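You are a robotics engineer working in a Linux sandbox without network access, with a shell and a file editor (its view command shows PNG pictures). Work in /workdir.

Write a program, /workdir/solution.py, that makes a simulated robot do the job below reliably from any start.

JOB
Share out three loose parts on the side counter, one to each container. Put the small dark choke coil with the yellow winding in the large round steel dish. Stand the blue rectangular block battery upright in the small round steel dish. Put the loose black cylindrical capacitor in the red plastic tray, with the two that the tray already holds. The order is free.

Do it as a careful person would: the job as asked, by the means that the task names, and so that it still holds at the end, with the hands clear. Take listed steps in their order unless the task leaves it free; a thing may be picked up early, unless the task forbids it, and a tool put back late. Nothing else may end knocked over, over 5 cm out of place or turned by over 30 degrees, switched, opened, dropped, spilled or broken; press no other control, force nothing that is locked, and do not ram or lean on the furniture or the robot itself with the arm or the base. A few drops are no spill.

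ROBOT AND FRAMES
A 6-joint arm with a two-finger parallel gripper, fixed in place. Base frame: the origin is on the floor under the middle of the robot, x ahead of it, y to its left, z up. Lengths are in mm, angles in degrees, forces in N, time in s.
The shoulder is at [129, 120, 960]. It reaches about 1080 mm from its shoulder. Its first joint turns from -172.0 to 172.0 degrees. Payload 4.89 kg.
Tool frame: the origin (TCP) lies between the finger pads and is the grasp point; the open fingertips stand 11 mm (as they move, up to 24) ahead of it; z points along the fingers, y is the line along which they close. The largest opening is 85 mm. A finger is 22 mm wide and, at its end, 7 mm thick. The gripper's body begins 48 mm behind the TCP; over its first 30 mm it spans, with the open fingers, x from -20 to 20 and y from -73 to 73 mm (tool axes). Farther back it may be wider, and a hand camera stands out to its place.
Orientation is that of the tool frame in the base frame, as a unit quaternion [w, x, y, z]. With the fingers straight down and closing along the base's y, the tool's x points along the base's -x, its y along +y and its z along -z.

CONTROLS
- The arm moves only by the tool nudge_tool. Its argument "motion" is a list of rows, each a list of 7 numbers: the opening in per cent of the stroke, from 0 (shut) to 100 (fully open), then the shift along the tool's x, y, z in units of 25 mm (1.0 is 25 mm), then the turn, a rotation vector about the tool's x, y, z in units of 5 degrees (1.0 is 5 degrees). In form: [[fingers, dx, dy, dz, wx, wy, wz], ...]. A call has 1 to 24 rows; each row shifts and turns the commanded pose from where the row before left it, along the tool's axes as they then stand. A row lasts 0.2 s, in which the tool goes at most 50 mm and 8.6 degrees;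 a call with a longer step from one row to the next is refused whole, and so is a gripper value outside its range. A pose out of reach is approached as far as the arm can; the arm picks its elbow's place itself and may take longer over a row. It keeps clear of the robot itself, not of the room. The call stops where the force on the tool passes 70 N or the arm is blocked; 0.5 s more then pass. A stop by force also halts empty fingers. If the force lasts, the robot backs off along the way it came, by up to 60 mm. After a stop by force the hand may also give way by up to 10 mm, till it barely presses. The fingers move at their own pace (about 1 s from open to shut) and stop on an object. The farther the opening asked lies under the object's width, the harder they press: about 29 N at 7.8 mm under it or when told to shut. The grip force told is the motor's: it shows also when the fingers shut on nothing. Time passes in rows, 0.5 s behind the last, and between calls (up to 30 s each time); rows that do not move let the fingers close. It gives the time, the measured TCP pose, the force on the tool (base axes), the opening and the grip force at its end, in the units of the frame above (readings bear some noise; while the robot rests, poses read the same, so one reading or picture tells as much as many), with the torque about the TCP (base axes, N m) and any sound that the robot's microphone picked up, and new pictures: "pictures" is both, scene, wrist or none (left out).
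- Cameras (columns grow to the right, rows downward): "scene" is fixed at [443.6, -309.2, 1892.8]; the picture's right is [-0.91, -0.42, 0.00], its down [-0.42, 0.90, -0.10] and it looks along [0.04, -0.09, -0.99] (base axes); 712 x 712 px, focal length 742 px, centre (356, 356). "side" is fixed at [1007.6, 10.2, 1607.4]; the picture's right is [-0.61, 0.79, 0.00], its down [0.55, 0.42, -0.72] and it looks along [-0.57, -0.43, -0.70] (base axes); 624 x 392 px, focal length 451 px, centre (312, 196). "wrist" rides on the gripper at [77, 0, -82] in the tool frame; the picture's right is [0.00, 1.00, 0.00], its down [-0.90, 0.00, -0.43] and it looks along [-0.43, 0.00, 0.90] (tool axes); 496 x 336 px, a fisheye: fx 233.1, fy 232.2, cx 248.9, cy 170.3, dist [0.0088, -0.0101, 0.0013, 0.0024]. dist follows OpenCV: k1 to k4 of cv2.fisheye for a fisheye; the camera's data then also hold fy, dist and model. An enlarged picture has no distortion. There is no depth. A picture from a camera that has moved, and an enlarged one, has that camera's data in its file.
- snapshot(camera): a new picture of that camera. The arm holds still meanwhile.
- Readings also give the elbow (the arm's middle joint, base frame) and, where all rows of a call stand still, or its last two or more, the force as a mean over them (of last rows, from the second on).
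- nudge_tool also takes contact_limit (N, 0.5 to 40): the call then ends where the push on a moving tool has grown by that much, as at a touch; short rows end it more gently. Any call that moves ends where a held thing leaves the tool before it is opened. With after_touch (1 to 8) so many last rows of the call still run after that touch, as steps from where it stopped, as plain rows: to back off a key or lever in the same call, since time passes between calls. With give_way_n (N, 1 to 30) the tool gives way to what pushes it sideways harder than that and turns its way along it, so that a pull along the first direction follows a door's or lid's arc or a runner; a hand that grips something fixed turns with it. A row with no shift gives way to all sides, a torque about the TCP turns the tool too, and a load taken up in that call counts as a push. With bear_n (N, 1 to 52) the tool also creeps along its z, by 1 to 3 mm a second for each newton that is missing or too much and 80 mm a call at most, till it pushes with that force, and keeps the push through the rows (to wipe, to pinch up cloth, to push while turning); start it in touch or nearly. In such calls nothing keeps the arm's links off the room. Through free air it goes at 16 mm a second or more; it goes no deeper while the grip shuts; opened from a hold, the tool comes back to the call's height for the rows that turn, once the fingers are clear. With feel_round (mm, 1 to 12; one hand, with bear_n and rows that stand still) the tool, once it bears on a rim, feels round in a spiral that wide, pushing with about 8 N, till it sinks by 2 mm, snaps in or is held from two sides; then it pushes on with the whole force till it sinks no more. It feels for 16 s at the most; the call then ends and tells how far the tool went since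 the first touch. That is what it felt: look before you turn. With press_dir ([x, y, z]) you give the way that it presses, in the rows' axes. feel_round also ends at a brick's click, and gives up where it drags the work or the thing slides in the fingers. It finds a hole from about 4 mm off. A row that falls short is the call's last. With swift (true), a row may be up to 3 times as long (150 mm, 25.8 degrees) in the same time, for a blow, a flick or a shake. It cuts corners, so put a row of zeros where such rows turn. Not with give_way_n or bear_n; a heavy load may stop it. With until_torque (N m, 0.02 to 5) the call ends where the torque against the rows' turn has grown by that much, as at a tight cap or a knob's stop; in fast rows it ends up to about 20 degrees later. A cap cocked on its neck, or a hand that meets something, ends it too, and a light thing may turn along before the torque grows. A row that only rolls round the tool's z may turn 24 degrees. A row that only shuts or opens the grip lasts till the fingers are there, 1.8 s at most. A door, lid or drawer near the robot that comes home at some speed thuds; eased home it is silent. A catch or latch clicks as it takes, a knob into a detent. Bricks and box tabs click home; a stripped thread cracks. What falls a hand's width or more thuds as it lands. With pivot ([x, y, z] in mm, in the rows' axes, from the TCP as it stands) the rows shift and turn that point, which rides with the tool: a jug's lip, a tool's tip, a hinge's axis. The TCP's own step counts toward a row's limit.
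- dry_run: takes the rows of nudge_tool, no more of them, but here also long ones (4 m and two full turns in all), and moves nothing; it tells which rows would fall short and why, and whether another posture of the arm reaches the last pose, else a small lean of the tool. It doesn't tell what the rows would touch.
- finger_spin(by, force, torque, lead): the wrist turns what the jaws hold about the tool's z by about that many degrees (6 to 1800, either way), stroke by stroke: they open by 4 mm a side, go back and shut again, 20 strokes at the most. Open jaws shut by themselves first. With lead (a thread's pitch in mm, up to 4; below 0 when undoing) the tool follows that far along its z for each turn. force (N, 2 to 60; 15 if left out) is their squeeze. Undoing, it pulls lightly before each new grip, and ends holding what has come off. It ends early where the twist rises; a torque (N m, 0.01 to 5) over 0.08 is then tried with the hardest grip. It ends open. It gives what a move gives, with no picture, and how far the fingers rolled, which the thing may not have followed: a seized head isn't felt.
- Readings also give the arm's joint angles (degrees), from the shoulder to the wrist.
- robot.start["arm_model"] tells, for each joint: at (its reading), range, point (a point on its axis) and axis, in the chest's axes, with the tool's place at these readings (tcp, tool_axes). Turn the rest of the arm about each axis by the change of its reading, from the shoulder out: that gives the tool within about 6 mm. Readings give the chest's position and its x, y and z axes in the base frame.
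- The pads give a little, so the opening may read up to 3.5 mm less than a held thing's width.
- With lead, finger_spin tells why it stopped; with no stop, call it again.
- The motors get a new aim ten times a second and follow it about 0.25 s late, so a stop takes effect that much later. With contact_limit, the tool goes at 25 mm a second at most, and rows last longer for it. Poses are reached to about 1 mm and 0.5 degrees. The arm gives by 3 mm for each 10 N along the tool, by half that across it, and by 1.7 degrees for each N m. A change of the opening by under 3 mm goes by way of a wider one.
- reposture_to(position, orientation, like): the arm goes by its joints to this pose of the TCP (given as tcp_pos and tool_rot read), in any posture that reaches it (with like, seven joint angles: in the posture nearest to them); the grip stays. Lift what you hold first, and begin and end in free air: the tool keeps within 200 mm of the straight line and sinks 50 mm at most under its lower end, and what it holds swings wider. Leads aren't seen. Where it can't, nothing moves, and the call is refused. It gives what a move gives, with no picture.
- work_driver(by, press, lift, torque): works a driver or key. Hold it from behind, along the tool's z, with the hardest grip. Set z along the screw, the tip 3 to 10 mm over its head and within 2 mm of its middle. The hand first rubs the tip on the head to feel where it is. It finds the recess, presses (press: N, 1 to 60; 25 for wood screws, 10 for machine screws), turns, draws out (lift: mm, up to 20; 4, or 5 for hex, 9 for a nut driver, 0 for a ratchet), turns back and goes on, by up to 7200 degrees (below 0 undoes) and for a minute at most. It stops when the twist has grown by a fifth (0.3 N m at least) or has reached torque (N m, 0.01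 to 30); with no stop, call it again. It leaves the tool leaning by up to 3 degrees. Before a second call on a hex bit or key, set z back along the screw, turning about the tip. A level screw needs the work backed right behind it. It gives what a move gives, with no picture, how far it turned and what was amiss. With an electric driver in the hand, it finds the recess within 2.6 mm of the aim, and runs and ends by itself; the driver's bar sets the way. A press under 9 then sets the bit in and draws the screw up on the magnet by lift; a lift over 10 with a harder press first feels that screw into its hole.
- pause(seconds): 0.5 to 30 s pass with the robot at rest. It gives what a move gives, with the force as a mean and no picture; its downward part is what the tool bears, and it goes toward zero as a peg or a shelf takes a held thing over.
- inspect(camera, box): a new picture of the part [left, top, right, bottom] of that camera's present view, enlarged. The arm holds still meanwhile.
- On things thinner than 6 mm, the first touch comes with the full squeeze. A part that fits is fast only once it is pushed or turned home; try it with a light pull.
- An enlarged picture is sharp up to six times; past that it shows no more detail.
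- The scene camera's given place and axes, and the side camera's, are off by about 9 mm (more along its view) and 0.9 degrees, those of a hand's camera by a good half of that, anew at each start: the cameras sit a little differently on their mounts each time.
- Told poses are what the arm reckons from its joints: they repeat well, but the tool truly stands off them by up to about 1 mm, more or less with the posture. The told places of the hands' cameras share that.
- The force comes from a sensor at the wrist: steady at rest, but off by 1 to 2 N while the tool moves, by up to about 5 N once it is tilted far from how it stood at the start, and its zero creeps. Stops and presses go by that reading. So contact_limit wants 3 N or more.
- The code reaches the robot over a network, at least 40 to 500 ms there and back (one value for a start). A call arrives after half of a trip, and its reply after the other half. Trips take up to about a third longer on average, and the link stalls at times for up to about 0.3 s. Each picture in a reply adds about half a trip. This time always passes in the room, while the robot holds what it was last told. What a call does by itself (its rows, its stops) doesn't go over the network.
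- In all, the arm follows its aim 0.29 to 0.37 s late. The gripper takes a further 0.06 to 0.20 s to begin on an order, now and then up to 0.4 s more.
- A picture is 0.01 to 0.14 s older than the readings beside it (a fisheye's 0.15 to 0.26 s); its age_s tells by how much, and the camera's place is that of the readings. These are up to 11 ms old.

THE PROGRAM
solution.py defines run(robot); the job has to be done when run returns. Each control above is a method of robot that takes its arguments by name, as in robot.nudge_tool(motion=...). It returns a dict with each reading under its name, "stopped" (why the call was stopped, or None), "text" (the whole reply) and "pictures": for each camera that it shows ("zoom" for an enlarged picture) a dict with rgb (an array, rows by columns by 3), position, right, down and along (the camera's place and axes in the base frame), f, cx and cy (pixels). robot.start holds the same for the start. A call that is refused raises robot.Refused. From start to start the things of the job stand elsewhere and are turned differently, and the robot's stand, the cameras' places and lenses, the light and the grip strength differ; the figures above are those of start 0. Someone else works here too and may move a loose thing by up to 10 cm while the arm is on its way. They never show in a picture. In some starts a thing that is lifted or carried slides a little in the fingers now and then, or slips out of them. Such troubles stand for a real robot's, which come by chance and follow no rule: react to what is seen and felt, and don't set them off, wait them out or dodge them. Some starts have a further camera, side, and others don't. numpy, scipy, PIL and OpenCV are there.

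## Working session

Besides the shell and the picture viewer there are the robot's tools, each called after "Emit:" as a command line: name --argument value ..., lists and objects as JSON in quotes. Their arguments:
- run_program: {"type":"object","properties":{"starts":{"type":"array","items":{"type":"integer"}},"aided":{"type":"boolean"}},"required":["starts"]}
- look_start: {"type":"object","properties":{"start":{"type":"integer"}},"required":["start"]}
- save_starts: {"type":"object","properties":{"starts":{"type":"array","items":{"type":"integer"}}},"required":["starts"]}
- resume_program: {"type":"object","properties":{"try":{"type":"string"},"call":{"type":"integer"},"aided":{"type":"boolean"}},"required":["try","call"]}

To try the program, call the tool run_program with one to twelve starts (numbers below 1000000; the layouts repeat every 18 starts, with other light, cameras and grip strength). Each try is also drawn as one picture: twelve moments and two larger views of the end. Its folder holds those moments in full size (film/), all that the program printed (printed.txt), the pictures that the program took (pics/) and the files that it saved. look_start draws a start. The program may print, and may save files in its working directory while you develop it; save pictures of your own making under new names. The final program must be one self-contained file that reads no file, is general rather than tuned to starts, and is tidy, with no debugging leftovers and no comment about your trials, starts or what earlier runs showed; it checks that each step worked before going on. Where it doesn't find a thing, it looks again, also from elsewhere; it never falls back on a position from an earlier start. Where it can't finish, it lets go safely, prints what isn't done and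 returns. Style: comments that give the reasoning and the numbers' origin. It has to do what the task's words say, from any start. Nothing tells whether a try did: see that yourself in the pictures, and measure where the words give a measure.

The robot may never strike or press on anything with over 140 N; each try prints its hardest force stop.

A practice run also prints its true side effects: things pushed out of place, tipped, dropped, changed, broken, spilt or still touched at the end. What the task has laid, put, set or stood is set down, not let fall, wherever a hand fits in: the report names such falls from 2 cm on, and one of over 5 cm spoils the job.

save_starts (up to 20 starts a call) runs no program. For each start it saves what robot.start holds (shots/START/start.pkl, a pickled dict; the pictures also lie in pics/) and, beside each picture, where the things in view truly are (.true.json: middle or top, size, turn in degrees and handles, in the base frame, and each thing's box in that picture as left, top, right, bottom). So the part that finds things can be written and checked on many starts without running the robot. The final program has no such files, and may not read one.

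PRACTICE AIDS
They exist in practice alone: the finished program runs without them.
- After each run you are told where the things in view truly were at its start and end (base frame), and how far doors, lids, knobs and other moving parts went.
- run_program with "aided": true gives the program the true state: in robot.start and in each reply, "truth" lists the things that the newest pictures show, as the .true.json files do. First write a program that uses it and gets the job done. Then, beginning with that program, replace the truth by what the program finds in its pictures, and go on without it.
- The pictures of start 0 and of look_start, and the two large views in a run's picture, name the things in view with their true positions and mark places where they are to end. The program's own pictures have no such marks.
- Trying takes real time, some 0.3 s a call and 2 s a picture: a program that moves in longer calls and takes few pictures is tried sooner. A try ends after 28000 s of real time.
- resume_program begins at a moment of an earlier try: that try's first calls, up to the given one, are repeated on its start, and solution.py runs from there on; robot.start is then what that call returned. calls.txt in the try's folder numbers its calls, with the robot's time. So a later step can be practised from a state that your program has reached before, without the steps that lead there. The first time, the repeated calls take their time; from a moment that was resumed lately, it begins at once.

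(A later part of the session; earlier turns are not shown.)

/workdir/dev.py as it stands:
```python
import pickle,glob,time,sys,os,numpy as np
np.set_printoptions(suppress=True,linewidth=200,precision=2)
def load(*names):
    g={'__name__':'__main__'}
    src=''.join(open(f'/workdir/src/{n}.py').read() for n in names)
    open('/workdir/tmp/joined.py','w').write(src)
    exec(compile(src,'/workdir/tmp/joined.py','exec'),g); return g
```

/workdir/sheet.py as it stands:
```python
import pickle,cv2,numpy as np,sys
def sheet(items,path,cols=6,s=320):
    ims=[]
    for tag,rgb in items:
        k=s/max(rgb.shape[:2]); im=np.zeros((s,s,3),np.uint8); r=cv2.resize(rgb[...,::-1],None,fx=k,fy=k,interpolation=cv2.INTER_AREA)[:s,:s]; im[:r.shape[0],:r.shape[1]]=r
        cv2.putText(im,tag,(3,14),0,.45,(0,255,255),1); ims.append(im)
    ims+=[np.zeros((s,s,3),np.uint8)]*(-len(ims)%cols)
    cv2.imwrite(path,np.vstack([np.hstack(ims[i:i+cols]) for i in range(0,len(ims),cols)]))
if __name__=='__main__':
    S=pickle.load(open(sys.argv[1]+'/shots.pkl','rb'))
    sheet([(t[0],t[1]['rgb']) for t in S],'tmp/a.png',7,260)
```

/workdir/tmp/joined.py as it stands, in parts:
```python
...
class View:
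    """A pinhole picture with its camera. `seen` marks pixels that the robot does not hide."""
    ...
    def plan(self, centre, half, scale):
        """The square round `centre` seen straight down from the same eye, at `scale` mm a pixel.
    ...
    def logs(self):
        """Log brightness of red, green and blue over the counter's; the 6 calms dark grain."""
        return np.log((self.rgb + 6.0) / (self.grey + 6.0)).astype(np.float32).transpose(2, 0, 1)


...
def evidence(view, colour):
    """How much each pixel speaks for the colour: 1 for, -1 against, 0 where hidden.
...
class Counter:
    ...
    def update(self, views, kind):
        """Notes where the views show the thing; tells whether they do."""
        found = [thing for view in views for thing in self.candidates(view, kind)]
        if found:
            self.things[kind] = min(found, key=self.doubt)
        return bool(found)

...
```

Emit:
run_program --starts '[1,13,2,3,5,10,12,14,15,17]'

```text
start 1: the program ran to its end; ended at 153 s after 64 calls; force stops 0; side effects: none; picture: runs/008_start1/film.png
truly, at the start (base frame, mm): old choke middle [620.0, -309.0, 806.0], turned -50.0 degrees; sorting dish middle [745.0, -585.0, 811.0], turned 96.0 degrees; block battery middle [653.0, -270.0, 814.0], turned 155.0 degrees; screw dish top [488.0, -513.0, 794.0], turned 62.0 degrees; new capacitor middle [646.0, -347.0, 805.0], turned 41.0 degrees; scrap tray middle [326.0, -354.0, 852.0], turned -60.0 degrees; burst capacitor middle [342.0, -322.0, 803.0], turned -150.0 degrees; burst capacitor middle [370.0, -350.0, 803.0], turned -150.0 degrees; screw dish middle [488.0, -513.0, 800.0], turned 62.0 degrees
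truly, at the end (base frame, mm): old choke middle [620.0, -308.0, 806.0], turned -51.0 degrees; sorting dish middle [745.0, -585.0, 811.0], turned 96.0 degrees; block battery middle [488.0, -513.0, 818.0], turned 150.0 degrees; screw dish top [488.0, -513.0, 794.0], turned 62.0 degrees; new capacitor middle [697.0, -315.0, 805.0], turned 36.0 degrees; scrap tray middle [326.0, -354.0, 852.0], turned -60.0 degrees; old choke middle [693.0, -396.0, 804.0], turned -135.0 degrees; screw dish middle [488.0, -513.0, 800.0], turned 62.0 degrees; burst capacitor middle [370.0, -350.0, 803.0], turned -150.0 degrees; burst capacitor middle [342.0, -322.0, 803.0], turned -150.0 degrees; glue gun plug middle [683.0, -713.0, 801.0], turned -135.0 degrees; hank of leads middle [979.0, -302.0, 613.0], turned -135.0 degrees
capacitor: it is no longer where it was
choke: it slipped out of the fingers
Stopped: a move was stopped: stopped in row 1: the held thing left the tool; the commanded pose is now the measured one
Not done: the battery is not known to be in the small dish.
Not done: the capacitor is not known to be in the tray.
Not done: the choke is not known to be in the large dish.

start 13: the program ran to its end; ended at 232 s after 100 calls; force stops 0; side effects: none; picture: runs/008_start13/film.png
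truly, at the start (base frame, mm): old choke middle [575.0, -414.0, 806.0], turned -53.0 degrees; sorting dish middle [688.0, -487.0, 811.0], turned 135.0 degrees; block battery middle [562.0, -170.0, 814.0], turned 84.0 degrees; screw dish top [456.0, -500.0, 794.0], turned -71.0 degrees; new capacitor middle [369.0, -256.0, 805.0], turned 76.0 degrees; scrap tray middle [272.0, -317.0, 852.0], turned -139.0 degrees
truly, at the end (base frame, mm): old choke middle [689.0, -486.0, 820.0], turned -60.0 degrees; sorting dish middle [688.0, -487.0, 811.0], turned 135.0 degrees; block battery middle [456.0, -498.0, 818.0], turned 90.0 degrees; screw dish top [456.0, -500.0, 794.0], turned -71.0 degrees; new capacitor middle [245.0, -319.0, 809.0], turned 114.0 degrees; scrap tray middle [272.0, -317.0, 852.0], turned -139.0 degrees
truly, parts that move: top counter drawer slides from 0 (shut) to 290 (open) mm: 0 at the start, 0 to 0 on the way, 0 at the end; middle counter drawer slides from 0 (shut) to 290 (open) mm: 0 at the start, 0 to 0 on the way, 0 at the end; glue gun trigger turns from 0 (shut) to 12 (open) degrees: -0 at the start, -0 to -0 on the way, -0 at the end; lead drawer slides from 0 (shut) to 290 (open) mm: 250 at the start, 250 to 250 on the way, 250 at the end
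capacitor: there is no room to grasp it
Done: each part was seen in its container.

start 2: the program ran to its end; ended at 201 s after 99 calls; force stops 0; side effects: none; picture: runs/008_start2/film.png
truly, at the start (base frame, mm): old choke middle [859.0, -310.0, 806.0], turned 69.0 degrees; sorting dish middle [792.0, -503.0, 811.0], turned -49.0 degrees; block battery middle [656.0, -466.0, 814.0], turned 62.0 degrees; screw dish top [583.0, -580.0, 794.0], turned -174.0 degrees; new capacitor middle [635.0, -89.0, 805.0], turned 33.0 degrees; scrap tray middle [483.0, -169.0, 852.0], turned -159.0 degrees; burst capacitor middle [512.0, -190.0, 803.0], turned 111.0 degrees; burst capacitor middle [481.0, -213.0, 803.0], turned 111.0 degrees
truly, at the end (base frame, mm): old choke middle [793.0, -506.0, 820.0], turned 75.0 degrees; sorting dish middle [792.0, -503.0, 811.0], turned -49.0 degrees; block battery middle [581.0, -581.0, 818.0], turned 60.0 degrees; screw dish top [583.0, -580.0, 794.0], turned -174.0 degrees; new capacitor middle [497.0, -146.0, 809.0], turned 0.0 degrees; scrap tray middle [483.0, -169.0, 852.0], turned -159.0 degrees
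truly, parts that move: top counter drawer slides from 0 (shut) to 290 (open) mm: 0 at the start, 0 to 0 on the way, 0 at the end; glue gun trigger turns from 0 (shut) to 12 (open) degrees: -0 at the start, -0 to -0 on the way, -0 at the end; middle counter drawer slides from 0 (shut) to 290 (open) mm: 0 at the start, 0 to 0 on the way, 0 at the end; lead drawer slides from 0 (shut) to 290 (open) mm: 250 at the start, 250 to 250 on the way, 250 at the end
capacitor: a move was stopped: stopped in row 11: the held thing left the tool; the commanded pose is now the measured one
Done: each part was seen in its container.

start 3: the program ran to its end; ended at 230 s after 113 calls; force stops 0; side effects: none; picture: runs/008_start3/film.png
truly, at the start (base frame, mm): old choke middle [836.0, -409.0, 806.0], turned 149.0 degrees; sorting dish middle [725.0, -595.0, 811.0], turned -43.0 degrees; block battery middle [774.0, -294.0, 814.0], turned -122.0 degrees; screw dish top [608.0, -458.0, 794.0], turned -71.0 degrees; new capacitor middle [639.0, -174.0, 805.0], turned 116.0 degrees; scrap tray middle [331.0, -392.0, 852.0], turned -105.0 degrees
truly, at the end (base frame, mm): old choke middle [723.0, -596.0, 820.0], turned 150.0 degrees; sorting dish middle [725.0, -595.0, 811.0], turned -43.0 degrees; block battery middle [608.0, -460.0, 818.0], turned -120.0 degrees; screw dish top [608.0, -458.0, 794.0], turned -71.0 degrees; new capacitor middle [308.0, -415.0, 809.0], turned 131.0 degrees; scrap tray middle [331.0, -392.0, 852.0], turned -105.0 degrees
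truly, parts that move: top counter drawer slides from 0 (shut) to 290 (open) mm: 0 at the start, 0 to 0 on the way, 0 at the end; lead drawer slides from 0 (shut) to 290 (open) mm: 250 at the start, 250 to 250 on the way, 250 at the end; middle counter drawer slides from 0 (shut) to 290 (open) mm: 0 at the start, 0 to 0 on the way, 0 at the end; glue gun trigger turns from 0 (shut) to 12 (open) degrees: -0 at the start, -0 to -0 on the way, -0 at the end
choke: the fingers did not close on it as planned
Done: each part was seen in its container.

start 5: the program ran to its end; ended at 297 s after 139 calls; force stops 0; side effects: none; picture: runs/008_start5/film.png
truly, at the start (base frame, mm): old choke middle [555.0, -285.0, 806.0], turned -12.0 degrees; sorting dish middle [648.0, -588.0, 811.0], turned -135.0 degrees; block battery middle [455.0, -295.0, 814.0], turned -127.0 degrees; screw dish top [543.0, -491.0, 794.0], turned 129.0 degrees; new capacitor middle [611.0, -260.0, 805.0], turned 71.0 degrees; scrap tray middle [279.0, -309.0, 852.0], turned -50.0 degrees
truly, at the end (base frame, mm): old choke middle [649.0, -589.0, 820.0], turned -15.0 degrees; sorting dish middle [648.0, -588.0, 811.0], turned -135.0 degrees; block battery middle [543.0, -489.0, 818.0], turned -135.0 degrees; screw dish top [543.0, -491.0, 794.0], turned 129.0 degrees; new capacitor middle [246.0, -309.0, 809.0], turned -22.0 degrees; scrap tray middle [279.0, -309.0, 852.0], turned -50.0 degrees
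truly, parts that move: lead drawer slides from 0 (shut) to 290 (open) mm: 250 at the start, 250 to 250 on the way, 250 at the end; glue gun trigger turns from 0 (shut) to 12 (open) degrees: -0 at the start, -0 to -0 on the way, -0 at the end
battery: a move was stopped: stopped in row 12: the held thing left the tool; the commanded pose is now the measured one
capacitor: a move was stopped: stopped in row 8: the held thing left the tool; the commanded pose is now the measured one
battery: it slipped out of the fingers
capacitor: a move was stopped: stopped in row 1: the held thing left the tool; the commanded pose is now the measured one
Done: each part was seen in its container.

start 10: the program ran to its end; ended at 223 s after 96 calls; force stops 0; side effects: none; picture: runs/008_start10/film.png
truly, at the start (base frame, mm): old choke middle [712.0, -497.0, 806.0], turned -97.0 degrees; sorting dish middle [629.0, -615.0, 811.0], turned -135.0 degrees; block battery middle [697.0, -405.0, 814.0], turned 44.0 degrees; screw dish top [500.0, -508.0, 794.0], turned 17.0 degrees; new capacitor middle [612.0, -233.0, 805.0], turned 5.0 degrees; scrap tray middle [303.0, -365.0, 852.0], turned 19.0 degrees; burst capacitor middle [307.0, -321.0, 803.0], turned -71.0 degrees; old choke middle [658.0, -431.0, 804.0], turned -135.0 degrees; burst capacitor middle [274.0, -343.0, 803.0], turned -71.0 degrees; screw dish middle [500.0, -508.0, 800.0], turned 17.0 degrees
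truly, at the end (base frame, mm): old choke middle [632.0, -615.0, 820.0], turned -90.0 degrees; sorting dish middle [629.0, -615.0, 811.0], turned -135.0 degrees; block battery middle [500.0, -508.0, 818.0], turned 45.0 degrees; screw dish top [500.0, -508.0, 794.0], turned 17.0 degrees; new capacitor middle [288.0, -394.0, 809.0], turned -20.0 degrees; scrap tray middle [303.0, -365.0, 852.0], turned 19.0 degrees
truly, parts that move: lead drawer slides from 0 (shut) to 290 (open) mm: 250 at the start, 250 to 250 on the way, 250 at the end; glue gun trigger turns from 0 (shut) to 12 (open) degrees: -0 at the start, -0 to -0 on the way, -0 at the end
Done: each part was seen in its container.

start 12: the program ran to its end; ended at 249 s after 112 calls; force stops 0; side effects: none; picture: runs/008_start12/film.png
truly, at the start (base frame, mm): old choke middle [774.0, -450.0, 806.0], turned -147.0 degrees; sorting dish middle [462.0, -562.0, 811.0], turned 40.0 degrees; block battery middle [695.0, -459.0, 814.0], turned 162.0 degrees; screw dish top [556.0, -344.0, 794.0], turned -137.0 degrees; new capacitor middle [384.0, -394.0, 805.0], turned -149.0 degrees; scrap tray middle [332.0, -276.0, 852.0], turned 132.0 degrees; burst capacitor middle [323.0, -311.0, 803.0], turned 42.0 degrees; burst capacitor middle [291.0, -289.0, 803.0], turned 42.0 degrees; screw dish middle [556.0, -344.0, 800.0], turned -137.0 degrees
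truly, at the end (base frame, mm): old choke middle [459.0, -560.0, 820.0], turned -150.0 degrees; sorting dish middle [462.0, -562.0, 811.0], turned 40.0 degrees; block battery middle [556.0, -342.0, 818.0], turned 165.0 degrees; screw dish top [556.0, -344.0, 794.0], turned -137.0 degrees; new capacitor middle [327.0, -247.0, 809.0], turned -124.0 degrees; scrap tray middle [332.0, -276.0, 852.0], turned 132.0 degrees
truly, parts that move: glue gun trigger turns from 0 (shut) to 12 (open) degrees: -0 at the start, -0 to -0 on the way, -0 at the end; lead drawer slides from 0 (shut) to 290 (open) mm: 250 at the start, 250 to 250 on the way, 250 at the end
choke: it is no longer where it was
Done: each part was seen in its container.

start 14: the program ran to its end; ended at 357 s after 156 calls; force stops 0; side effects: new capacitor was let fall 4 cm into its place; picture: runs/008_start14/film.png
truly, at the start (base frame, mm): old choke middle [632.0, -450.0, 806.0], turned -52.0 degrees; sorting dish middle [745.0, -639.0, 811.0], turned -130.0 degrees; block battery middle [665.0, -276.0, 814.0], turned 2.0 degrees; screw dish top [501.0, -573.0, 794.0], turned 162.0 degrees; new capacitor middle [564.0, -426.0, 805.0], turned -117.0 degrees; scrap tray middle [337.0, -427.0, 852.0], turned 95.0 degrees
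truly, at the end (base frame, mm): old choke middle [744.0, -640.0, 820.0], turned -45.0 degrees; sorting dish middle [745.0, -639.0, 811.0], turned -130.0 degrees; block battery middle [500.0, -575.0, 818.0], turned 0.0 degrees; screw dish top [501.0, -573.0, 794.0], turned 162.0 degrees; new capacitor middle [347.0, -403.0, 809.0], turned 95.0 degrees; scrap tray middle [337.0, -427.0, 852.0], turned 95.0 degrees
truly, parts that move: top counter drawer slides from 0 (shut) to 290 (open) mm: 0 at the start, 0 to 0 on the way, 0 at the end; middle counter drawer slides from 0 (shut) to 290 (open) mm: 0 at the start, 0 to 0 on the way, 0 at the end; glue gun trigger turns from 0 (shut) to 12 (open) degrees: -0 at the start, -0 to -0 on the way, -0 at the end; lead drawer slides from 0 (shut) to 290 (open) mm: 250 at the start, 250 to 250 on the way, 250 at the end
capacitor: the tray does not stay in its place
capacitor: a move was stopped: stopped in row 1: the held thing left the tool; the commanded pose is now the measured one
Done: each part was seen in its container.

start 15: the program ran to its end; ended at 651 s after 282 calls; force stops 0; side effects: none; picture: runs/008_start15/film.png
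truly, at the start (base frame, mm): old choke middle [863.0, -422.0, 806.0], turned -41.0 degrees; sorting dish middle [759.0, -614.0, 811.0], turned -37.0 degrees; block battery middle [637.0, -186.0, 814.0], turned -135.0 degrees; screw dish top [566.0, -481.0, 794.0], turned -165.0 degrees; new capacitor middle [774.0, -389.0, 805.0], turned 163.0 degrees; scrap tray middle [407.0, -310.0, 852.0], turned 110.0 degrees; burst capacitor middle [385.0, -339.0, 803.0], turned 20.0 degrees; burst capacitor middle [363.0, -307.0, 803.0], turned 20.0 degrees
truly, at the end (base frame, mm): old choke middle [756.0, -614.0, 820.0], turned -75.0 degrees; sorting dish middle [759.0, -614.0, 811.0], turned -37.0 degrees; block battery middle [565.0, -480.0, 818.0], turned -135.0 degrees; screw dish top [566.0, -481.0, 794.0], turned -165.0 degrees; new capacitor middle [740.0, -314.0, 805.0], turned 147.0 degrees; scrap tray middle [407.0, -310.0, 852.0], turned 110.0 degrees
truly, parts that move: top counter drawer slides from 0 (shut) to 290 (open) mm: 0 at the start, 0 to 0 on the way, 0 at the end; middle counter drawer slides from 0 (shut) to 290 (open) mm: 0 at the start, 0 to 0 on the way, 0 at the end; lead drawer slides from 0 (shut) to 290 (open) mm: 250 at the start, 250 to 250 on the way, 250 at the end; glue gun trigger turns from 0 (shut) to 12 (open) degrees: -0 at the start, -0 to -0 on the way, -0 at the end
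capacitor: it is no longer where it was
capacitor: the tray does not stay in its place
capacitor: the tray does not stay in its place
capacitor: the tray does not stay in its place
capacitor: the tray does not stay in its place
capacitor: the tray does not stay in its place
capacitor: it will not stay in its place
Not done: the capacitor is not known to be in the tray.

start 17: the program ran to its end; ended at 522 s after 271 calls; force stops 0; side effects: none; picture: runs/008_start17/film.png
truly, at the start (base frame, mm): old choke middle [663.0, -383.0, 806.0], turned 118.0 degrees; sorting dish middle [561.0, -536.0, 811.0], turned 49.0 degrees; block battery middle [808.0, -552.0, 814.0], turned 23.0 degrees; screw dish top [590.0, -322.0, 794.0], turned 145.0 degrees; new capacitor middle [728.0, -284.0, 805.0], turned -135.0 degrees; scrap tray middle [417.0, -361.0, 852.0], turned -135.0 degrees
truly, at the end (base frame, mm): old choke middle [563.0, -537.0, 820.0], turned 105.0 degrees; sorting dish middle [561.0, -536.0, 811.0], turned 49.0 degrees; block battery middle [591.0, -321.0, 818.0], turned 30.0 degrees; screw dish top [590.0, -322.0, 794.0], turned 145.0 degrees; new capacitor middle [819.0, -310.0, 805.0], turned -126.0 degrees; scrap tray middle [417.0, -361.0, 852.0], turned -135.0 degrees
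truly, parts that move: glue gun trigger turns from 0 (shut) to 12 (open) degrees: -0 at the start, -0 to -0 on the way, -0 at the end; lead drawer slides from 0 (shut) to 290 (open) mm: 250 at the start, 250 to 250 on the way, 250 at the end
capacitor: it is no longer where it was
capacitor: the tray does not stay in its place
capacitor: the tray does not stay in its place
capacitor: the tray does not stay in its place
capacitor: the tray does not stay in its place
capacitor: the tray does not stay in its place
capacitor: it will not stay in its place
Not done: the capacitor is not known to be in the tray.
```

```bash
cd /workdir && grep -n "PLAN capacitor" runs/008_start14/log.txt; awk '/PLAN capacitor/{f=1} f' runs/008_start14/log.txt | cut -c1-170 | head -75; grep "tray@" runs/008_start1[57]/log.txt | cut -c1-160 | head -14
```

```text
70:PLAN capacitor [563.0, -427.3, 817.6, 0.0, 0.0] 21 37 0 room 15.0 5.9s
150:PLAN capacitor [563.2, -429.1, 817.6, 75.0, 0.0] 21 37 0 room 42.0 5.8s
PLAN capacitor [563.0, -427.3, 817.6, 0.0, 0.0] 21 37 0 room 15.0 5.9s
    go [563.0, -427.3, 894.4, 0.0, 0.0] err [-0.5, -0.8, 0.5, 0.1, 0.3]  gap 37.1 F [0.3, 0.5, 0.1] t 124.2  
    go [563.0, -427.3, 894.4, 0.0, 0.0] err [0.5, 0.5, 0.1, 0.1, 0.0]  gap 37.1 F [0.4, 0.8, 0.3] t 126.0  
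    go [563.0, -427.3, 869.4, 0.0, 0.0] err [-0.8, 0.2, -0.2, -0.5, 0.0]  gap 37.1 F [0.6, 0.7, 0.4] t 127.9  
    go [562.9, -427.4, 817.6, 0.0, 0.0] err [0.6, -0.8, -0.1, 0.1, 0.0]  gap 37.1 F [0.2, 0.3, 0.3] t 131.6  
    go [563.6, -428.2, 847.7, 0.1, 0.0] err [-0.2, 1.0, -0.2, 0.0, 0.0]  gap 21.6 F [-0.8, 0.6, -0.7] t 135.9  
PICKED 21.6
  place tray 6.8 [343.9, -402.7, 821.6, -84.9, 0.0] 0.3s
    go [563.4, -427.2, 977.5, 0.1, 0.0] err [-0.1, -0.4, -0.1, 0.0, 0.0]  gap 21.6 F [0.2, 0.3, -0.3] t 139.0  
    go [343.9, -402.7, 977.5, -84.9, 0.0] err [-0.2, -0.6, -0.5, 0.0, 0.1]  gap 21.6 F [0.3, 1.1, 0.1] t 143.0  
    go [343.9, -402.7, 974.6, -84.9, 0.0] err [0.1, -0.2, -0.5, 0.1, 0.1]  gap 21.6 F [0.6, 1.9, -0.2] t 144.8  
    go [343.4, -480.0, 1030.3, -80.0, 15.0] err [-0.4, 0.1, 0.1, -0.2, 0.2]  gap 21.6 F [0.3, 0.5, -0.5] t 148.0  
  cand 20 tray 0.3s tray@[336.6, -427.5, 851.9] yaw 95 z[0.0, 0.0, 1.0] m0.97
    go [345.8, -479.9, 1010.3, -80.0, 15.0] err [0.5, 0.4, 0.4, -0.2, -0.3]  gap 21.6 F [-0.3, 0.1, 0.4] t 150.8  
  cand 21 old capacitor 0.2s old capacitor@[294.8, -413.2, 802.4] yaw 0 z[0.0, 0.0, 1.0] m0.93 old capacitor@[308.1, -450.2, 802.4] yaw 0 z[0.0, 0.0, 1.0] m0.93
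  place tray 7.6 [346.4, -402.6, 821.6, -84.9, 0.0] 0.5s
    go [346.4, -402.6, 974.6, -84.9, 0.0] err [-0.4, 0.7, 0.2, 0.0, 0.0]  gap 21.6 F [-0.1, 0.2, 0.4] t 154.4  
    go [345.8, -479.9, 1030.3, -80.0, 15.0] err [-0.3, -0.7, -0.2, 0.1, 0.2]  gap 21.6 F [0.0, 0.3, 0.1] t 157.7  
  cand 23 tray 0.1s tray@[337.2, -427.3, 851.9] yaw 95 z[0.0, 0.0, 1.0] m0.97
    go [346.4, -479.7, 1010.3, -80.0, 15.0] err [0.2, 0.3, 0.3, 0.1, 0.1]  gap 21.6 F [-0.6, 0.6, -0.4] t 160.3  
  cand 24 old capacitor 0.2s old capacitor@[294.8, -413.3, 802.4] yaw 0 z[0.0, 0.0, 1.0] m0.93 old capacitor@[308.1, -450.3, 802.4] yaw 0 z[0.0, 0.0, 1.0] m0.93
  place tray 7.6 [347.1, -402.4, 821.6, -85.2, 0.0] 0.4s
    go [347.1, -402.4, 974.6, -85.2, 0.0] err [0.6, -0.0, -0.5, -0.1, -0.0]  gap 21.6 F [-0.5, -0.5, -1.0] t 163.8  
    go [346.4, -479.7, 1030.3, -80.0, 15.0] err [-0.9, 0.1, -0.2, -0.2, -0.1]  gap 21.6 F [0.0, 0.9, -1.0] t 167.2  
    go [346.4, -479.7, 1030.3, -80.0, 15.0] err [0.2, 0.1, 0.4, 0.3, -0.2]  gap 21.6 F [0.0, 0.1, -0.9] t 168.9  
  cand 26 tray 0.2s tray@[337.1, -427.2, 851.9] yaw 95 z[0.0, 0.0, 1.0] m0.97
    go [346.3, -479.6, 1010.3, -80.0, 15.0] err [0.6, -0.0, -0.3, 0.3, 0.1]  gap 21.6 F [-0.8, 0.2, 0.0] t 171.7  
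  cand 27 old capacitor 0.2s old capacitor@[294.7, -413.2, 802.4] yaw 0 z[0.0, 0.0, 1.0] m0.93 old capacitor@[308.1, -450.2, 802.4] yaw 0 z[0.0, 0.0, 1.0] m0.93
    go [562.9, -427.4, 947.6, 0.0, 0.0] err [0.1, -0.8, -0.2, -0.6, -0.0]  gap 21.6 F [0.5, 0.6, -0.5] t 176.3  
    go [562.9, -427.4, 887.6, 0.0, 0.0] err [0.1, 0.1, -0.1, 0.3, -0.0]  gap 21.6 F [0.8, 0.8, 0.2] t 178.4  
    go [562.9, -427.4, 839.6, 0.0, 0.0] err [0.1, -0.0, 0.1, -0.1, 0.0]  gap 21.6 F [-0.6, 1.0, 0.0] t 181.4  
    go [562.9, -427.4, 810.6, 0.0, 0.0] err [-0.1, -0.0, 7.2, -0.1, 0.0] STOP gap 21.6 F [0.7, 0.5, 0.2] t 185.8 stopped in row 18: the force on the tool changed by as mu
    go [562.9, -427.4, 810.6, 0.0, 0.0] err [-0.1, -0.0, 7.2, -0.1, 0.0] STOP gap 21.6 F [0.9, 0.5, 0.2] t 187.2 stopped in row 3: the force on the tool changed by as muc
    go [562.8, -427.4, 862.9, 0.3, 0.1] err [-0.4, 0.5, -0.4, 0.0, -0.1]  gap 33.3 F [0.3, 0.3, -0.2] t 191.4  
SET
    go [562.4, -426.9, 899.4, 0.3, 0.0] err [-0.1, -1.1, 0.2, 0.0, -0.0]  gap 33.3 F [-0.3, -0.1, -0.4] t 193.5  
    go [684.5, -450.9, 970.3, 0.0, 15.0] err [0.5, 0.3, -0.3, -0.0, 0.1]  gap 33.3 F [-0.1, 1.3, 0.8] t 196.1  
  cand 28 choke 0.4s choke@[631.5, -450.8, 805.4] yaw 128 z[0.0, 0.0, 1.0] m0.93 choke@[631.6, -450.9, 805.4] yaw 127 z[0.0, 0.0, 1.0] m0.93
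EXAMINE choke@[631.5, -450.8, 805.4] yaw 128 z[0.0, 0.0, 1.0] m0.93  3202
  place large dish -inf None 1.6s
  place large dish 12.0 [740.5, -640.2, 832.8, 0.0, -15.0] 0.1s
PLAN choke [629.2, -447.9, 818.8, -52.1, -15.0] 33 49 0 room 20.6 1.9s
    go [629.2, -447.9, 896.4, -52.1, -15.0] err [0.2, 0.2, -0.1, -0.2, -0.1]  gap 49.3 F [0.3, 0.9, 0.2] t 204.1  
    go [629.2, -447.9, 871.4, -52.1, -15.0] err [-0.7, -0.1, 0.2, -0.1, -0.1]  gap 49.3 F [0.7, 0.8, 0.5] t 206.1  
  settle 29 choke@[630.7, -449.7, 805.4] yaw 127 z[0.0, 0.0, 1.0] m0.89 [-0.8, 1.1, 0.0]
    go [628.8, -447.3, 818.8, -52.1, -15.0] err [0.8, 0.1, 0.5, -0.1, -0.0]  gap 49.3 F [0.1, 1.2, -0.3] t 209.8  
    go [629.6, -447.2, 849.3, -52.1, -15.0] err [-0.1, 0.2, -0.3, 0.0, 0.0]  gap 33.6 F [0.3, 0.1, -1.8] t 214.1  
PICKED 33.6
  place large dish 11.9 [741.6, -637.6, 832.8, -45.0, -15.0] 0.1s
    go [629.5, -447.0, 889.0, -52.1, -15.0] err [-0.3, -0.3, -0.2, 0.0, 0.3]  gap 33.6 F [0.2, -0.1, -1.1] t 216.2  
    go [741.6, -637.6, 890.8, -45.0, -15.0] err [0.3, 0.4, 1.4, 0.0, -0.1]  gap 33.6 F [-0.2, 1.6, -1.7] t 219.6  
    go [741.6, -637.6, 890.8, -45.0, -15.0] err [0.2, 0.0, 0.1, 0.0, -0.1]  gap 33.6 F [0.0, 1.6, -1.3] t 221.3  
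  cand 30 large dish 0.1s large dish@[744.8, -640.6, 789.4] yaw 0 z[0.0, 0.0, 1.0] m0.82
    go [741.6, -637.6, 854.8, -45.0, -15.0] err [-0.0, 0.0, -0.6, 0.0, -0.1]  gap 33.6 F [-0.1, 1.2, -0.7] t 224.4  
    go [741.6, -637.6, 825.8, -45.0, -15.0] err [0.1, 0.4, 7.4, 0.0, -0.1] STOP gap 33.6 F [-0.3, 1.1, 0.9] t 228.8 stopped in row 18: the force on the tool changed by as
    go [741.6, -637.6, 825.8, -45.0, -15.0] err [0.1, 0.5, 7.4, 0.0, -0.1] STOP gap 33.6 F [0.5, 0.6, 0.5] t 230.4 stopped in row 4: the force on the tool changed by as m
    go [741.7, -637.2, 878.2, -44.9, -14.8] err [-0.1, 0.0, -0.1, -0.0, -0.4]  gap 44.8 F [0.4, 0.8, -0.6] t 234.7  
SET
  path 4 0.5s
    go [741.6, -637.2, 898.1, -45.0, -15.2] err [-0.1, -0.2, 0.1, 0.0, 0.0]  gap 44.8 F [0.5, 0.8, -0.6] t 237.3  
    go [672.8, -551.1, 934.2, 17.5, -0.1] err [0.6, 0.3, 0.2, -0.2, 0.2]  gap 44.8 F [-0.1, 0.5, -0.4] t 240.6  
    go [753.5, -587.4, 970.3, 80.0, 15.0] err [-0.3, 0.2, -0.3, -0.1, -0.2]  gap 44.8 F [-0.1, 1.1, -0.6] t 244.0  
  cand 31 choke 0.5s choke@[743.4, -641.0, 819.4] yaw 135 z[0.0, 0.0, 1.0] m0.92 choke@[743.2, -641.1, 819.4] yaw 135 z[0.0, 0.0, 1.0] m0.92
EXAMINE choke@[743.4, -641.0, 819.4] yaw 135 z[0.0, 0.0, 1.0] m0.92 home 818
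    go [572.0, -375.1, 970.3, 80.0, 15.0] err [-0.3, -0.1, -0.9, 0.1, 0.2]  gap 44.8 F [0.5, 1.7, -0.1] t 248.3  
    go [572.0, -375.1, 970.3, 80.0, 15.0] err [-0.3, -0.6, 0.2, 0.1, 0.2]  gap 44.8 F [-0.1, 1.6, -0.1] t 250.1  
  cand 32 capacitor 0.2s capacitor@[563.2, -429.1, 804.4] yaw 0 z[0.0, 0.0, 1.0] m0.92
EXAMINE capacitor@[563.2, -429.1, 804.4] yaw 0 z[0.0, 0.0, 1.0] m0.92  1543
  place tray 6.0 [347.0, -402.3, 821.6, -85.1, 0.0] 0.3s
  place tray -inf None 0.3s
  place tray 4.6 [363.7, -445.2, 823.6, 79.9, 15.0] 0.3s
  place tray 3.3 [333.5, -385.8, 824.0, -85.1, 25.0] 0.3s
  place tray -inf None 0.3s
  place tray -inf None 0.3s
  place tray 8.0 [346.0, -390.3, 829.6, -85.1, 0.0] 0.3s
runs/008_start15/log.txt:  cand 4 tray 0.3s tray@[403.0, -308.9, 851.9] yaw 110 z[0.0, 0.0, 1.0] m0.95
runs/008_start15/log.txt:   tray@[403.0, -308.9, 851.9] yaw 110 z[0.0, 0.0, 1.0] m0.95 
runs/008_start15/log.txt:  cand 28 tray 0.3s tray@[406.4, -308.8, 851.9] yaw 109 z[0.0, 0.0, 1.0] m0.97
runs/008_start15/log.txt:  cand 31 tray 0.3s tray@[405.2, -308.8, 851.9] yaw 109 z[0.0, 0.0, 1.0] m0.97
runs/008_start15/log.txt:  cand 34 tray 0.3s tray@[405.5, -308.6, 851.9] yaw 109 z[0.0, 0.0, 1.0] m0.97
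runs/008_start15/log.txt:  cand 40 tray 0.2s tray@[405.6, -309.1, 851.9] yaw 109 z[0.0, 0.0, 1.0] m0.97
runs/008_start15/log.txt:  cand 43 tray 0.2s tray@[405.8, -308.9, 851.9] yaw 109 z[0.0, 0.0, 1.0] m0.97
runs/008_start15/log.txt:  cand 46 tray 0.2s tray@[405.3, -309.2, 851.9] yaw 109 z[0.0, 0.0, 1.0] m0.97
runs/008_start15/log.txt:  cand 51 tray 0.2s tray@[405.9, -308.6, 851.9] yaw 109 z[0.0, 0.0, 1.0] m0.97
runs/008_start15/log.txt:  cand 54 tray 0.2s tray@[405.5, -308.8, 851.9] yaw 109 z[0.0, 0.0, 1.0] m0.97
runs/008_start15/log.txt:  cand 57 tray 0.3s tray@[405.5, -309.1, 851.9] yaw 110 z[0.0, 0.0, 1.0] m0.97
runs/008_start15/log.txt:  cand 62 tray 0.2s tray@[405.6, -308.7, 851.9] yaw 109 z[0.0, 0.0, 1.0] m0.97
runs/008_start15/log.txt:  cand 65 tray 0.3s tray@[405.5, -309.1, 851.9] yaw 109 z[0.0, 0.0, 1.0] m0.97
runs/008_start15/log.txt:  cand 68 tray 0.3s tray@[405.8, -308.9, 851.9] yaw 109 z[0.0, 0.0, 1.0] m0.97
```

```bash
cd /workdir && grep -B9 -A3 "left the tool\|slipped" runs/008_start5/log.txt | grep -v "cand\|place " | cut -c1-190 | head -70; echo; tail -12 runs/008_start1/log.txt | cut -c1-190; echo; grep -B7 -A8 "did not close" runs/008_start3/log.txt | cut -c1-170
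```

```text
    go [456.6, -298.3, 962.5, -37.8, 15.0] err [0.2, -0.4, 0.4, 0.1, 0.2]  gap 42.0 F [0.2, -0.5, 0.5] t 65.2  
    go [456.6, -298.3, 912.5, -37.8, 15.0] err [0.1, -0.2, -0.4, 0.1, -0.2]  gap 42.0 F [0.4, -0.3, 0.3] t 67.0  
    go [456.6, -298.3, 887.5, -37.8, 15.0] err [-0.1, 0.5, -0.0, 0.1, -0.2]  gap 42.0 F [0.0, 0.2, 0.9] t 68.8  
  settle 15 battery@[454.1, -296.2, 813.5] yaw 52 z[0.0, 0.0, 1.0] m0.59 [0.5, -0.2, 0.0]
    go [456.9, -298.5, 831.9, -37.8, 15.0] err [-0.5, 0.5, -0.3, 0.1, 0.0]  gap 42.0 F [-0.3, 0.0, 0.1] t 72.4  
    go [456.4, -298.0, 861.8, -38.1, 15.0] err [-0.1, -0.2, -0.1, -0.1, 0.4]  gap 26.4 F [-0.3, -0.4, -1.0] t 76.3  
PICKED 26.4
    go [456.3, -298.2, 981.7, -38.2, 15.4] err [-0.3, 0.1, -0.3, -0.0, -0.4]  gap 26.4 F [0.4, 0.4, -1.0] t 78.9  
    go [544.0, -492.9, 981.7, -45.0, 15.0] err [-7.1, 17.1, -0.1, 0.7, 0.3] STOP gap 0.0 F [-0.1, -0.2, -0.9] t 82.0 stopped in row 12: the held thing left the tool; the commanded pose is ['
    go [650.3, -294.5, 970.4, -40.0, 15.0] err [-0.5, 1.1, 0.6, 0.0, 0.0]  gap 0.0 F [-0.5, -0.3, -0.1] t 84.8  
    go [650.3, -294.5, 970.4, -40.0, 15.0] err [-0.3, 0.1, -0.4, 0.0, 0.0]  gap 0.0 F [-0.3, 0.0, 0.3] t 86.4  
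--
PLAN capacitor [609.1, -260.2, 817.6, 0.0, 0.0] 21 37 0 room 18.6 5.5s
    go [609.1, -260.2, 894.5, 0.0, 0.0] err [-0.2, 0.2, 0.1, 0.1, -0.2]  gap 36.8 F [0.2, 0.0, 0.8] t 96.9  
    go [609.1, -260.2, 869.5, 0.0, 0.0] err [0.2, -0.7, 0.1, 0.0, 0.2]  gap 36.8 F [0.2, 0.5, 0.9] t 98.7  
    go [608.9, -260.3, 817.6, 0.0, 0.0] err [-0.1, 0.8, 0.7, 0.1, -0.2]  gap 36.8 F [0.7, 0.1, 1.0] t 102.1  
    go [608.7, -259.5, 848.3, -0.0, -0.2] err [-0.1, 0.0, -0.4, 0.0, 0.1]  gap 20.8 F [0.1, 0.0, 0.0] t 105.9  
PICKED 20.8
    go [608.6, -259.5, 977.9, 0.0, -0.1] err [0.1, 0.5, -38.9, -0.0, 0.1] STOP gap 0.0 F [0.1, 0.3, 1.0] t 108.6 stopped in row 8: the held thing left the tool; the commanded pose is  
    go [606.6, -285.3, 970.4, 0.0, 15.0] err [0.6, -0.4, -0.3, 0.0, 0.2]  gap 0.0 F [-0.1, -0.2, -0.2] t 110.8  
EXAMINE choke@[553.1, -285.3, 805.5] yaw 168 z[0.0, 0.0, 1.0] m0.94  2630
--
    go [496.6, -393.4, 912.5, 48.2, 0.0] err [0.5, -0.7, -0.8, -0.2, -0.1]  gap 32.9 F [0.8, 0.3, -0.2] t 167.7  
    go [496.6, -393.4, 912.5, 48.2, 0.0] err [-0.7, 0.6, 0.6, -0.2, 0.2]  gap 32.9 F [0.3, -0.1, 0.3] t 169.3  
    go [496.6, -393.4, 887.5, 48.2, 0.0] err [0.6, 0.0, 0.5, 0.3, 0.0]  gap 32.9 F [1.0, 0.1, 0.3] t 171.1  
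  settle 24 battery@[497.0, -393.3, 813.5] yaw 48 z[0.0, 0.0, 1.0] m0.88 [0.4, 0.2, 0.0]
    go [496.8, -393.4, 832.8, 48.2, 0.0] err [0.2, -0.0, -0.6, -0.2, 0.1]  gap 32.9 F [0.4, 0.2, 0.6] t 174.7  
    go [497.0, -393.4, 862.3, 48.0, 0.1] err [0.0, 0.0, 0.0, 0.0, 0.0]  gap 17.6 F [0.2, 0.5, -0.7] t 178.7  
PICKED 17.6
    go [497.0, -393.4, 902.3, 48.0, 0.1] err [0.0, -0.1, 0.3, 0.0, -0.1]  gap 0.0 F [0.2, 0.1, -0.2] t 180.7  
    go [649.8, -226.0, 970.4, 40.0, 15.0] err [-152.8, -167.3, -67.8, 8.0, -14.9] STOP gap 0.0 F [0.6, 0.6, 0.6] t 181.8 stopped in row 1: the held thing left the tool; the commanded pose is
  ! examine a move was stopped: stopped in row 1: the held thing left the tool; the commanded pose is now the measured one
    go [537.3, -359.3, 970.4, 40.0, 15.0] err [-0.4, 0.4, 0.1, -0.1, -0.1]  gap 0.0 F [-0.2, -0.7, -0.2] t 183.9  
EXAMINE battery@[496.2, -393.5, 813.5] yaw 47 z[0.0, 0.0, 1.0] m0.90  1458

EXAMINE choke@[620.2, -307.9, 805.6] yaw 129 z[0.0, 0.0, 1.0] m0.93  1661
  place large dish 10.3 [745.8, -568.2, 830.9, 105.0, 0.0] 0.2s
  place large dish 11.2 [743.1, -585.8, 833.0, 45.0, -15.0] 0.1s
  place large dish 11.8 [744.8, -579.6, 833.0, 105.0, 15.0] 0.1s
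PLAN choke [622.5, -310.8, 819.0, -51.2, 15.0] 33 49 0 room 19.0 0.7s
    go [622.5, -310.8, 896.6, -51.2, 15.0] err [0.5, -0.5, -0.6, 0.3, -0.3]  gap 49.3 F [-0.2, -0.6, 0.1] t 141.2  
    go [622.5, -310.8, 871.6, -51.2, 15.0] err [0.2, 0.2, 0.1, -0.2, 0.2]  gap 49.3 F [0.1, -0.3, 0.6] t 143.3  
  settle 21 choke@[619.8, -307.8, 805.6] yaw 129 z[0.0, 0.0, 1.0] m0.91 [-0.4, 0.1, 0.0]
    go [622.3, -310.7, 819.0, -51.2, 15.0] err [0.1, 0.5, 0.9, -0.2, 0.0]  gap 49.3 F [-0.3, -0.4, 1.0] t 147.1  
    go [622.3, -310.2, 850.1, -51.4, 15.0] err [-0.3, 0.0, -0.4, 0.0, 0.2]  gap 22.7 F [-0.3, 0.1, 0.1] t 151.4  
  ! pick it slipped out of the fingers
    go [622.0, -310.2, 899.6, -51.4, 15.2] err [-0.1, -0.3, -49.8, 0.0, -0.2] STOP gap 0.0 F [0.0, -0.2, 0.0] t 152.5 stopped in row 1: the held thing left the tool; the commanded pose is  

EXAMINE choke@[836.5, -409.3, 805.1] yaw 149 z[0.0, 0.0, 1.0] m0.92  5921
  place large dish 12.0 [723.6, -595.5, 829.7, 75.0, 0.0] 0.1s
PLAN choke [836.5, -409.3, 815.7, 59.3, 0.0] 40 56 0 room 42.6 0.3s
    go [836.5, -409.3, 896.1, 59.3, 0.0] err [0.1, -0.6, 0.8, 0.3, 0.2]  gap 56.4 F [0.5, 0.2, 0.1] t 157.9  
    go [836.5, -409.3, 871.1, 59.3, 0.0] err [-0.2, 0.4, -0.3, -0.2, 0.3]  gap 56.4 F [0.1, 0.5, 0.0] t 159.6  
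  settle 23 choke@[836.8, -408.1, 805.1] yaw 148 z[0.0, 0.0, 1.0] m0.95 [0.3, 1.2, 0.0]
    go [836.6, -408.7, 815.7, 59.3, 0.0] err [-0.3, -0.2, 0.1, -0.2, -0.4]  gap 56.4 F [0.4, 0.2, 0.4] t 162.8  
  ! pick the fingers did not close on it as planned
    go [836.3, -408.9, 899.1, 59.1, -0.4] err [0.2, 0.1, 0.2, 0.0, 0.0]  gap 56.1 F [0.2, 0.5, -0.1] t 169.1  
    go [635.5, -415.0, 970.0, 60.0, 15.0] err [0.3, -0.7, -0.3, -0.0, -0.2]  gap 56.1 F [-0.9, 0.5, 0.7] t 171.7  
  cand 24 battery 1.4s battery@[608.7, -460.8, 817.1] yaw 59 z[0.0, 0.0, 1.0] m0.88
EXAMINE battery@[608.7, -460.8, 817.1] yaw 59 z[0.0, 0.0, 1.0] m0.88 home 1659
    go [845.7, -357.0, 970.0, 80.0, 15.0] err [0.2, 1.0, -0.9, 0.2, 0.1]  gap 56.1 F [-1.3, 0.0, 0.2] t 176.0  
    go [845.7, -357.0, 970.0, 80.0, 15.0] err [-0.0, -0.0, -0.2, 0.3, -0.2]  gap 56.1 F [-0.8, 0.7, 0.3] t 177.5  
  cand 25 choke 0.4s choke@[808.5, -504.0, 805.1] yaw 150 z[0.0, 0.0, 1.0] m0.89 choke@[808.6, -504.0, 805.1] yaw 150 z[0.0, 0.0, 1.0] m0.89
    go [817.7, -451.7, 970.0, 80.0, 15.0] err [-0.8, -0.6, 0.7, -0.3, 0.2]  gap 56.1 F [-0.6, 0.7, 0.0] t 180.2  
```

```bash
cd /workdir && grep -B3 -A1 "no room" runs/008_start13/log.txt | cut -c1-170; grep -A2 "EXAMINE capacitor" runs/008_start13/log.txt | cut -c1-150;  grep "PLAN cap" runs/008_start13/log.txt; tail -22 runs/008_start14/log.txt | cut -c1-200 | head -12; cat runs/008_*/log.txt | grep "settle" | sed 's/.* m\([0-9.]*\) .*/\1/' | sort | tr '\n' ' '; cat > t9.py <<'E'
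from dev import *
from sheet import sheet
globals().update(load('a_head','b_view','c_cal','d_find','e_hand','f_job'))
def V(r,i):
    s=pickle.load(open(f'runs/{r}/views.pkl','rb'))[i]; return View(s['rgb'],s['seen'],s['eye'],s['axes'],s['focal'],s['middle'])
if __name__=='__main__':
    items=[]
    for r,i in (('008_start14',19),('008_start15',27),('008_start5',15)):
        v=V(r,i); items.append((r,np.where(v.seen[...,None],v.rgb,v.rgb//2)))
    v=V('008_start13',17); p=v.plan(np.array([370,-255,790.]),150,1.0); im=p.rgb.copy(); items.append(('13',p.rgb))
    im[evidence(p,'dark')>0]=(0,255,0); im[evidence(p,'black')>0]=(0,0,255); items.append(('13',im))
    v=V('008_start5',15); p=v.plan(np.array([454,-296,814.]),60,.5); im=p.rgb.copy(); im[evidence(p,'blue')>0]=(0,255,0); im[evidence(p,'black')>0]=(255,0,255); items.append(('5',im))
    sheet(items,'tmp/a.png',3,450)
E
python3 t9.py
```

```text
    go [360.9, -201.4, 971.6, 100.0, 15.0] err [0.0, -0.5, 1.0, -0.2, -0.1]  gap 29.5 F [0.7, 0.2, -0.1] t 108.1  
  cand 15 capacitor 0.2s capacitor@[369.5, -255.6, 805.8] yaw 0 z[0.0, 0.0, 1.0] m0.91
EXAMINE capacitor@[369.5, -255.6, 805.8] yaw 0 z[0.0, 0.0, 1.0] m0.91  2637
  ! grasp there is no room to grasp it
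    go [565.9, -360.6, 971.6, 100.0, 15.0] err [-0.2, 0.4, -1.7, 0.1, -0.0]  gap 29.5 F [0.1, 0.2, -0.1] t 112.6  
EXAMINE capacitor@[369.5, -255.6, 805.8] yaw 0 z[0.0, 0.0, 1.0] m0.91  2637
  ! grasp there is no room to grasp it
    go [565.9, -360.6, 971.6, 100.0, 15.0] err [-0.2, 0.4, -1.7, 0.1, -0.0]  gap 29.5 F [0.1, 0.2, -0.1] t 112.6  
--
EXAMINE capacitor@[369.6, -254.7, 805.8] yaw 0 z[0.0, 0.0, 1.0] m0.93  813
  place tray 4.6 [304.3, -286.2, 825.3, -140.1, 25.0] 0.4s
  place tray 0.6 [238.0, -318.4, 824.9, -5.1, 35.0] 0.5s
--
EXAMINE capacitor@[245.1, -318.0, 809.8] yaw 0 z[0.0, 0.0, 1.0] m0.90 home 630
    go [483.0, -451.7, 971.6, 60.0, 15.0] err [0.2, 0.7, -0.1, -0.1, -0.0]  gap 33.1 F [0.1, 0.8, 0.3] t 222.0  
  cand 24 battery 0.6s battery@[455.8, -497.9, 818.8] yaw 89 z[0.0, 0.0, 1.0] m0.91
PLAN capacitor [373.0, -252.8, 826.4, 30.0, 15.0] 21 37 0 room 2.0 2.8s
EXAMINE battery@[499.6, -575.8, 817.4] yaw 0 z[0.0, 0.0, 1.0] m0.88 home 0
    go [572.4, -481.4, 970.3, -80.0, 15.0] err [0.4, -0.0, -0.3, -0.4, 0.1]  gap 0.0 F [0.5, 0.6, -0.7] t 312.5  
    go [480.0, 100.0, 1150.0, 0.0, 0.0] err [-2.9, -0.1, -0.7, 0.0, -0.0]  gap 0.0 F [0.4, 0.3, -0.1] t 318.4  
    go [480.0, 100.0, 1150.0, 0.0, 0.0] err [-0.1, -0.3, 0.0, 0.0, 0.1]  gap 0.0 F [0.0, 0.7, 0.0] t 320.2  
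  cand 50 capacitor 0.8s capacitor@[346.3, -403.9, 808.4] yaw 0 z[0.0, 0.0, 1.0] m0.91
  cand 50 old capacitor 0.8s old capacitor@[307.6, -450.5, 802.4] yaw 0 z[0.0, 0.0, 1.0] m0.92
  cand 50 old capacitor 0.8s old capacitor@[294.2, -413.2, 802.4] yaw 0 z[0.0, 0.0, 1.0] m0.91 old capacitor@[307.6, -450.1, 802.4] yaw 0 z[0.0, 0.0, 1.0] m0.92
SURVEY 20.0s missing [] 
   tray@[337.3, -427.2, 851.9] yaw 95 z[0.0, 0.0, 1.0] m0.97 
   small dish@[499.6, -574.8, 789.4] yaw 0 z[0.0, 0.0, 1.0] m0.73 
   large dish@[744.2, -640.2, 789.4] yaw 0 z[0.0, 0.0, 1.0] m0.71 
   battery@[499.6, -575.8, 817.4] yaw 0 z[0.0, 0.0, 1.0] m0.88 
0.00 0.59 0.78 0.84 0.86 0.87 0.87 0.87 0.87 0.88 0.88 0.88 0.89 0.89 0.90 0.90 0.91 0.91 0.91 0.92 0.93 0.93 0.95 0.95 
```

View /workdir/tmp/a.png

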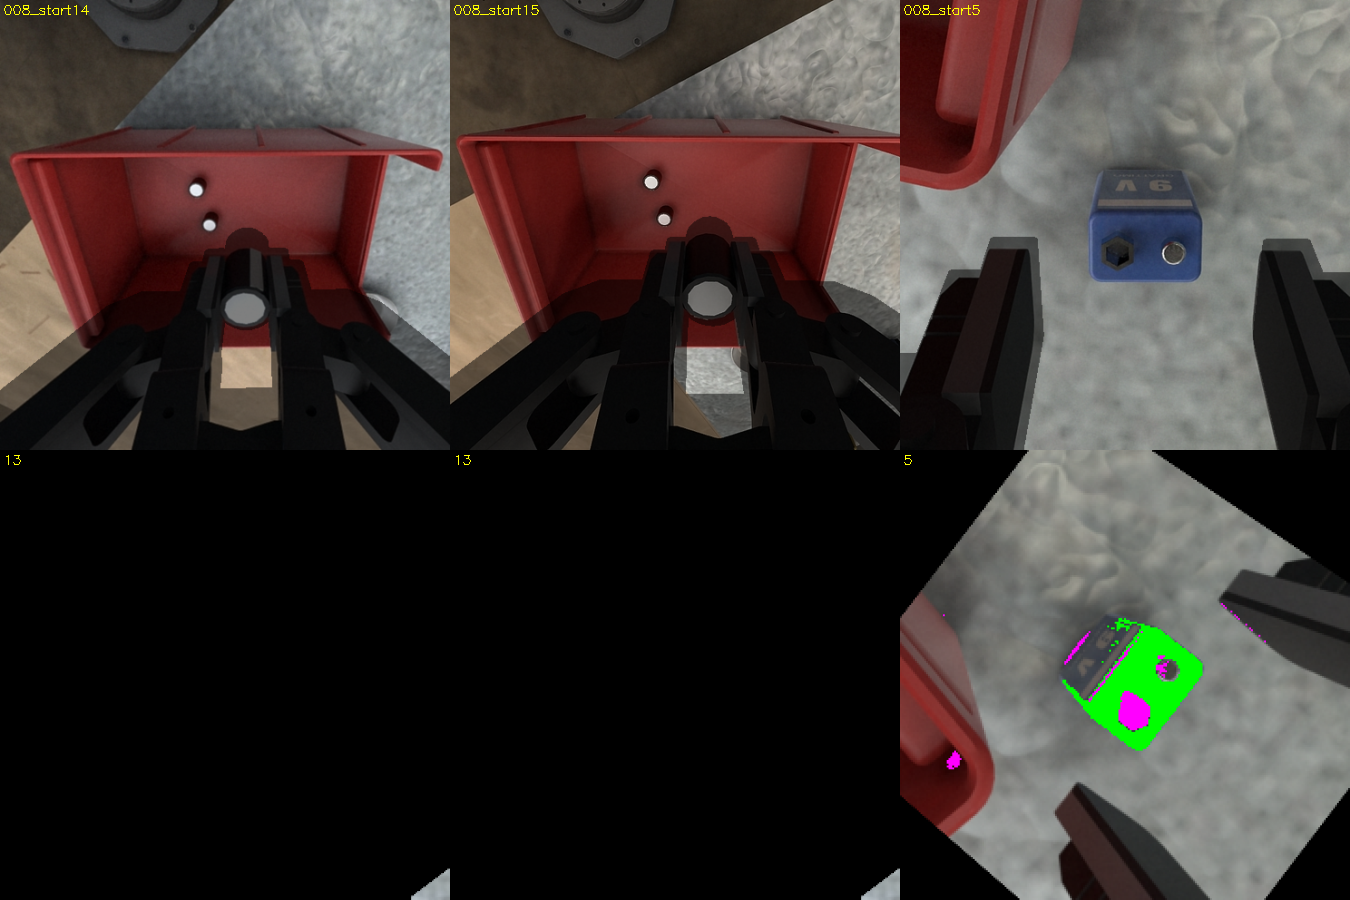

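```bash
cd /workdir && python3 - <<'E'
from t9 import *
items=[]
for r,i,c in (('008_start13',15,(370,-255)),('008_start12',None,(384,-394)),('008_start5',14,(455,-295))):
    if i is None:
        L=open(f'runs/{r}/log.txt').read().split('\n'); i=int([L[k-1] for k,l in enumerate(L) if l.startswith('EXAMINE cap')][0].split()[1])
    v=V(r,i); p=v.plan(np.array([*c,790.]),150,1.0); im=p.rgb.copy(); items.append((r,p.rgb))
    im[evidence(p,'dark')>0]=(0,255,0); im[evidence(p,'black')>0]=(0,0,255); im[p.logs().max(0)<-0.85]=(255,0,255);items.append((r,im))
sheet(items[::2]+items[1::2],'tmp/a.png',3,450)
E
```

```text
(no output)
```

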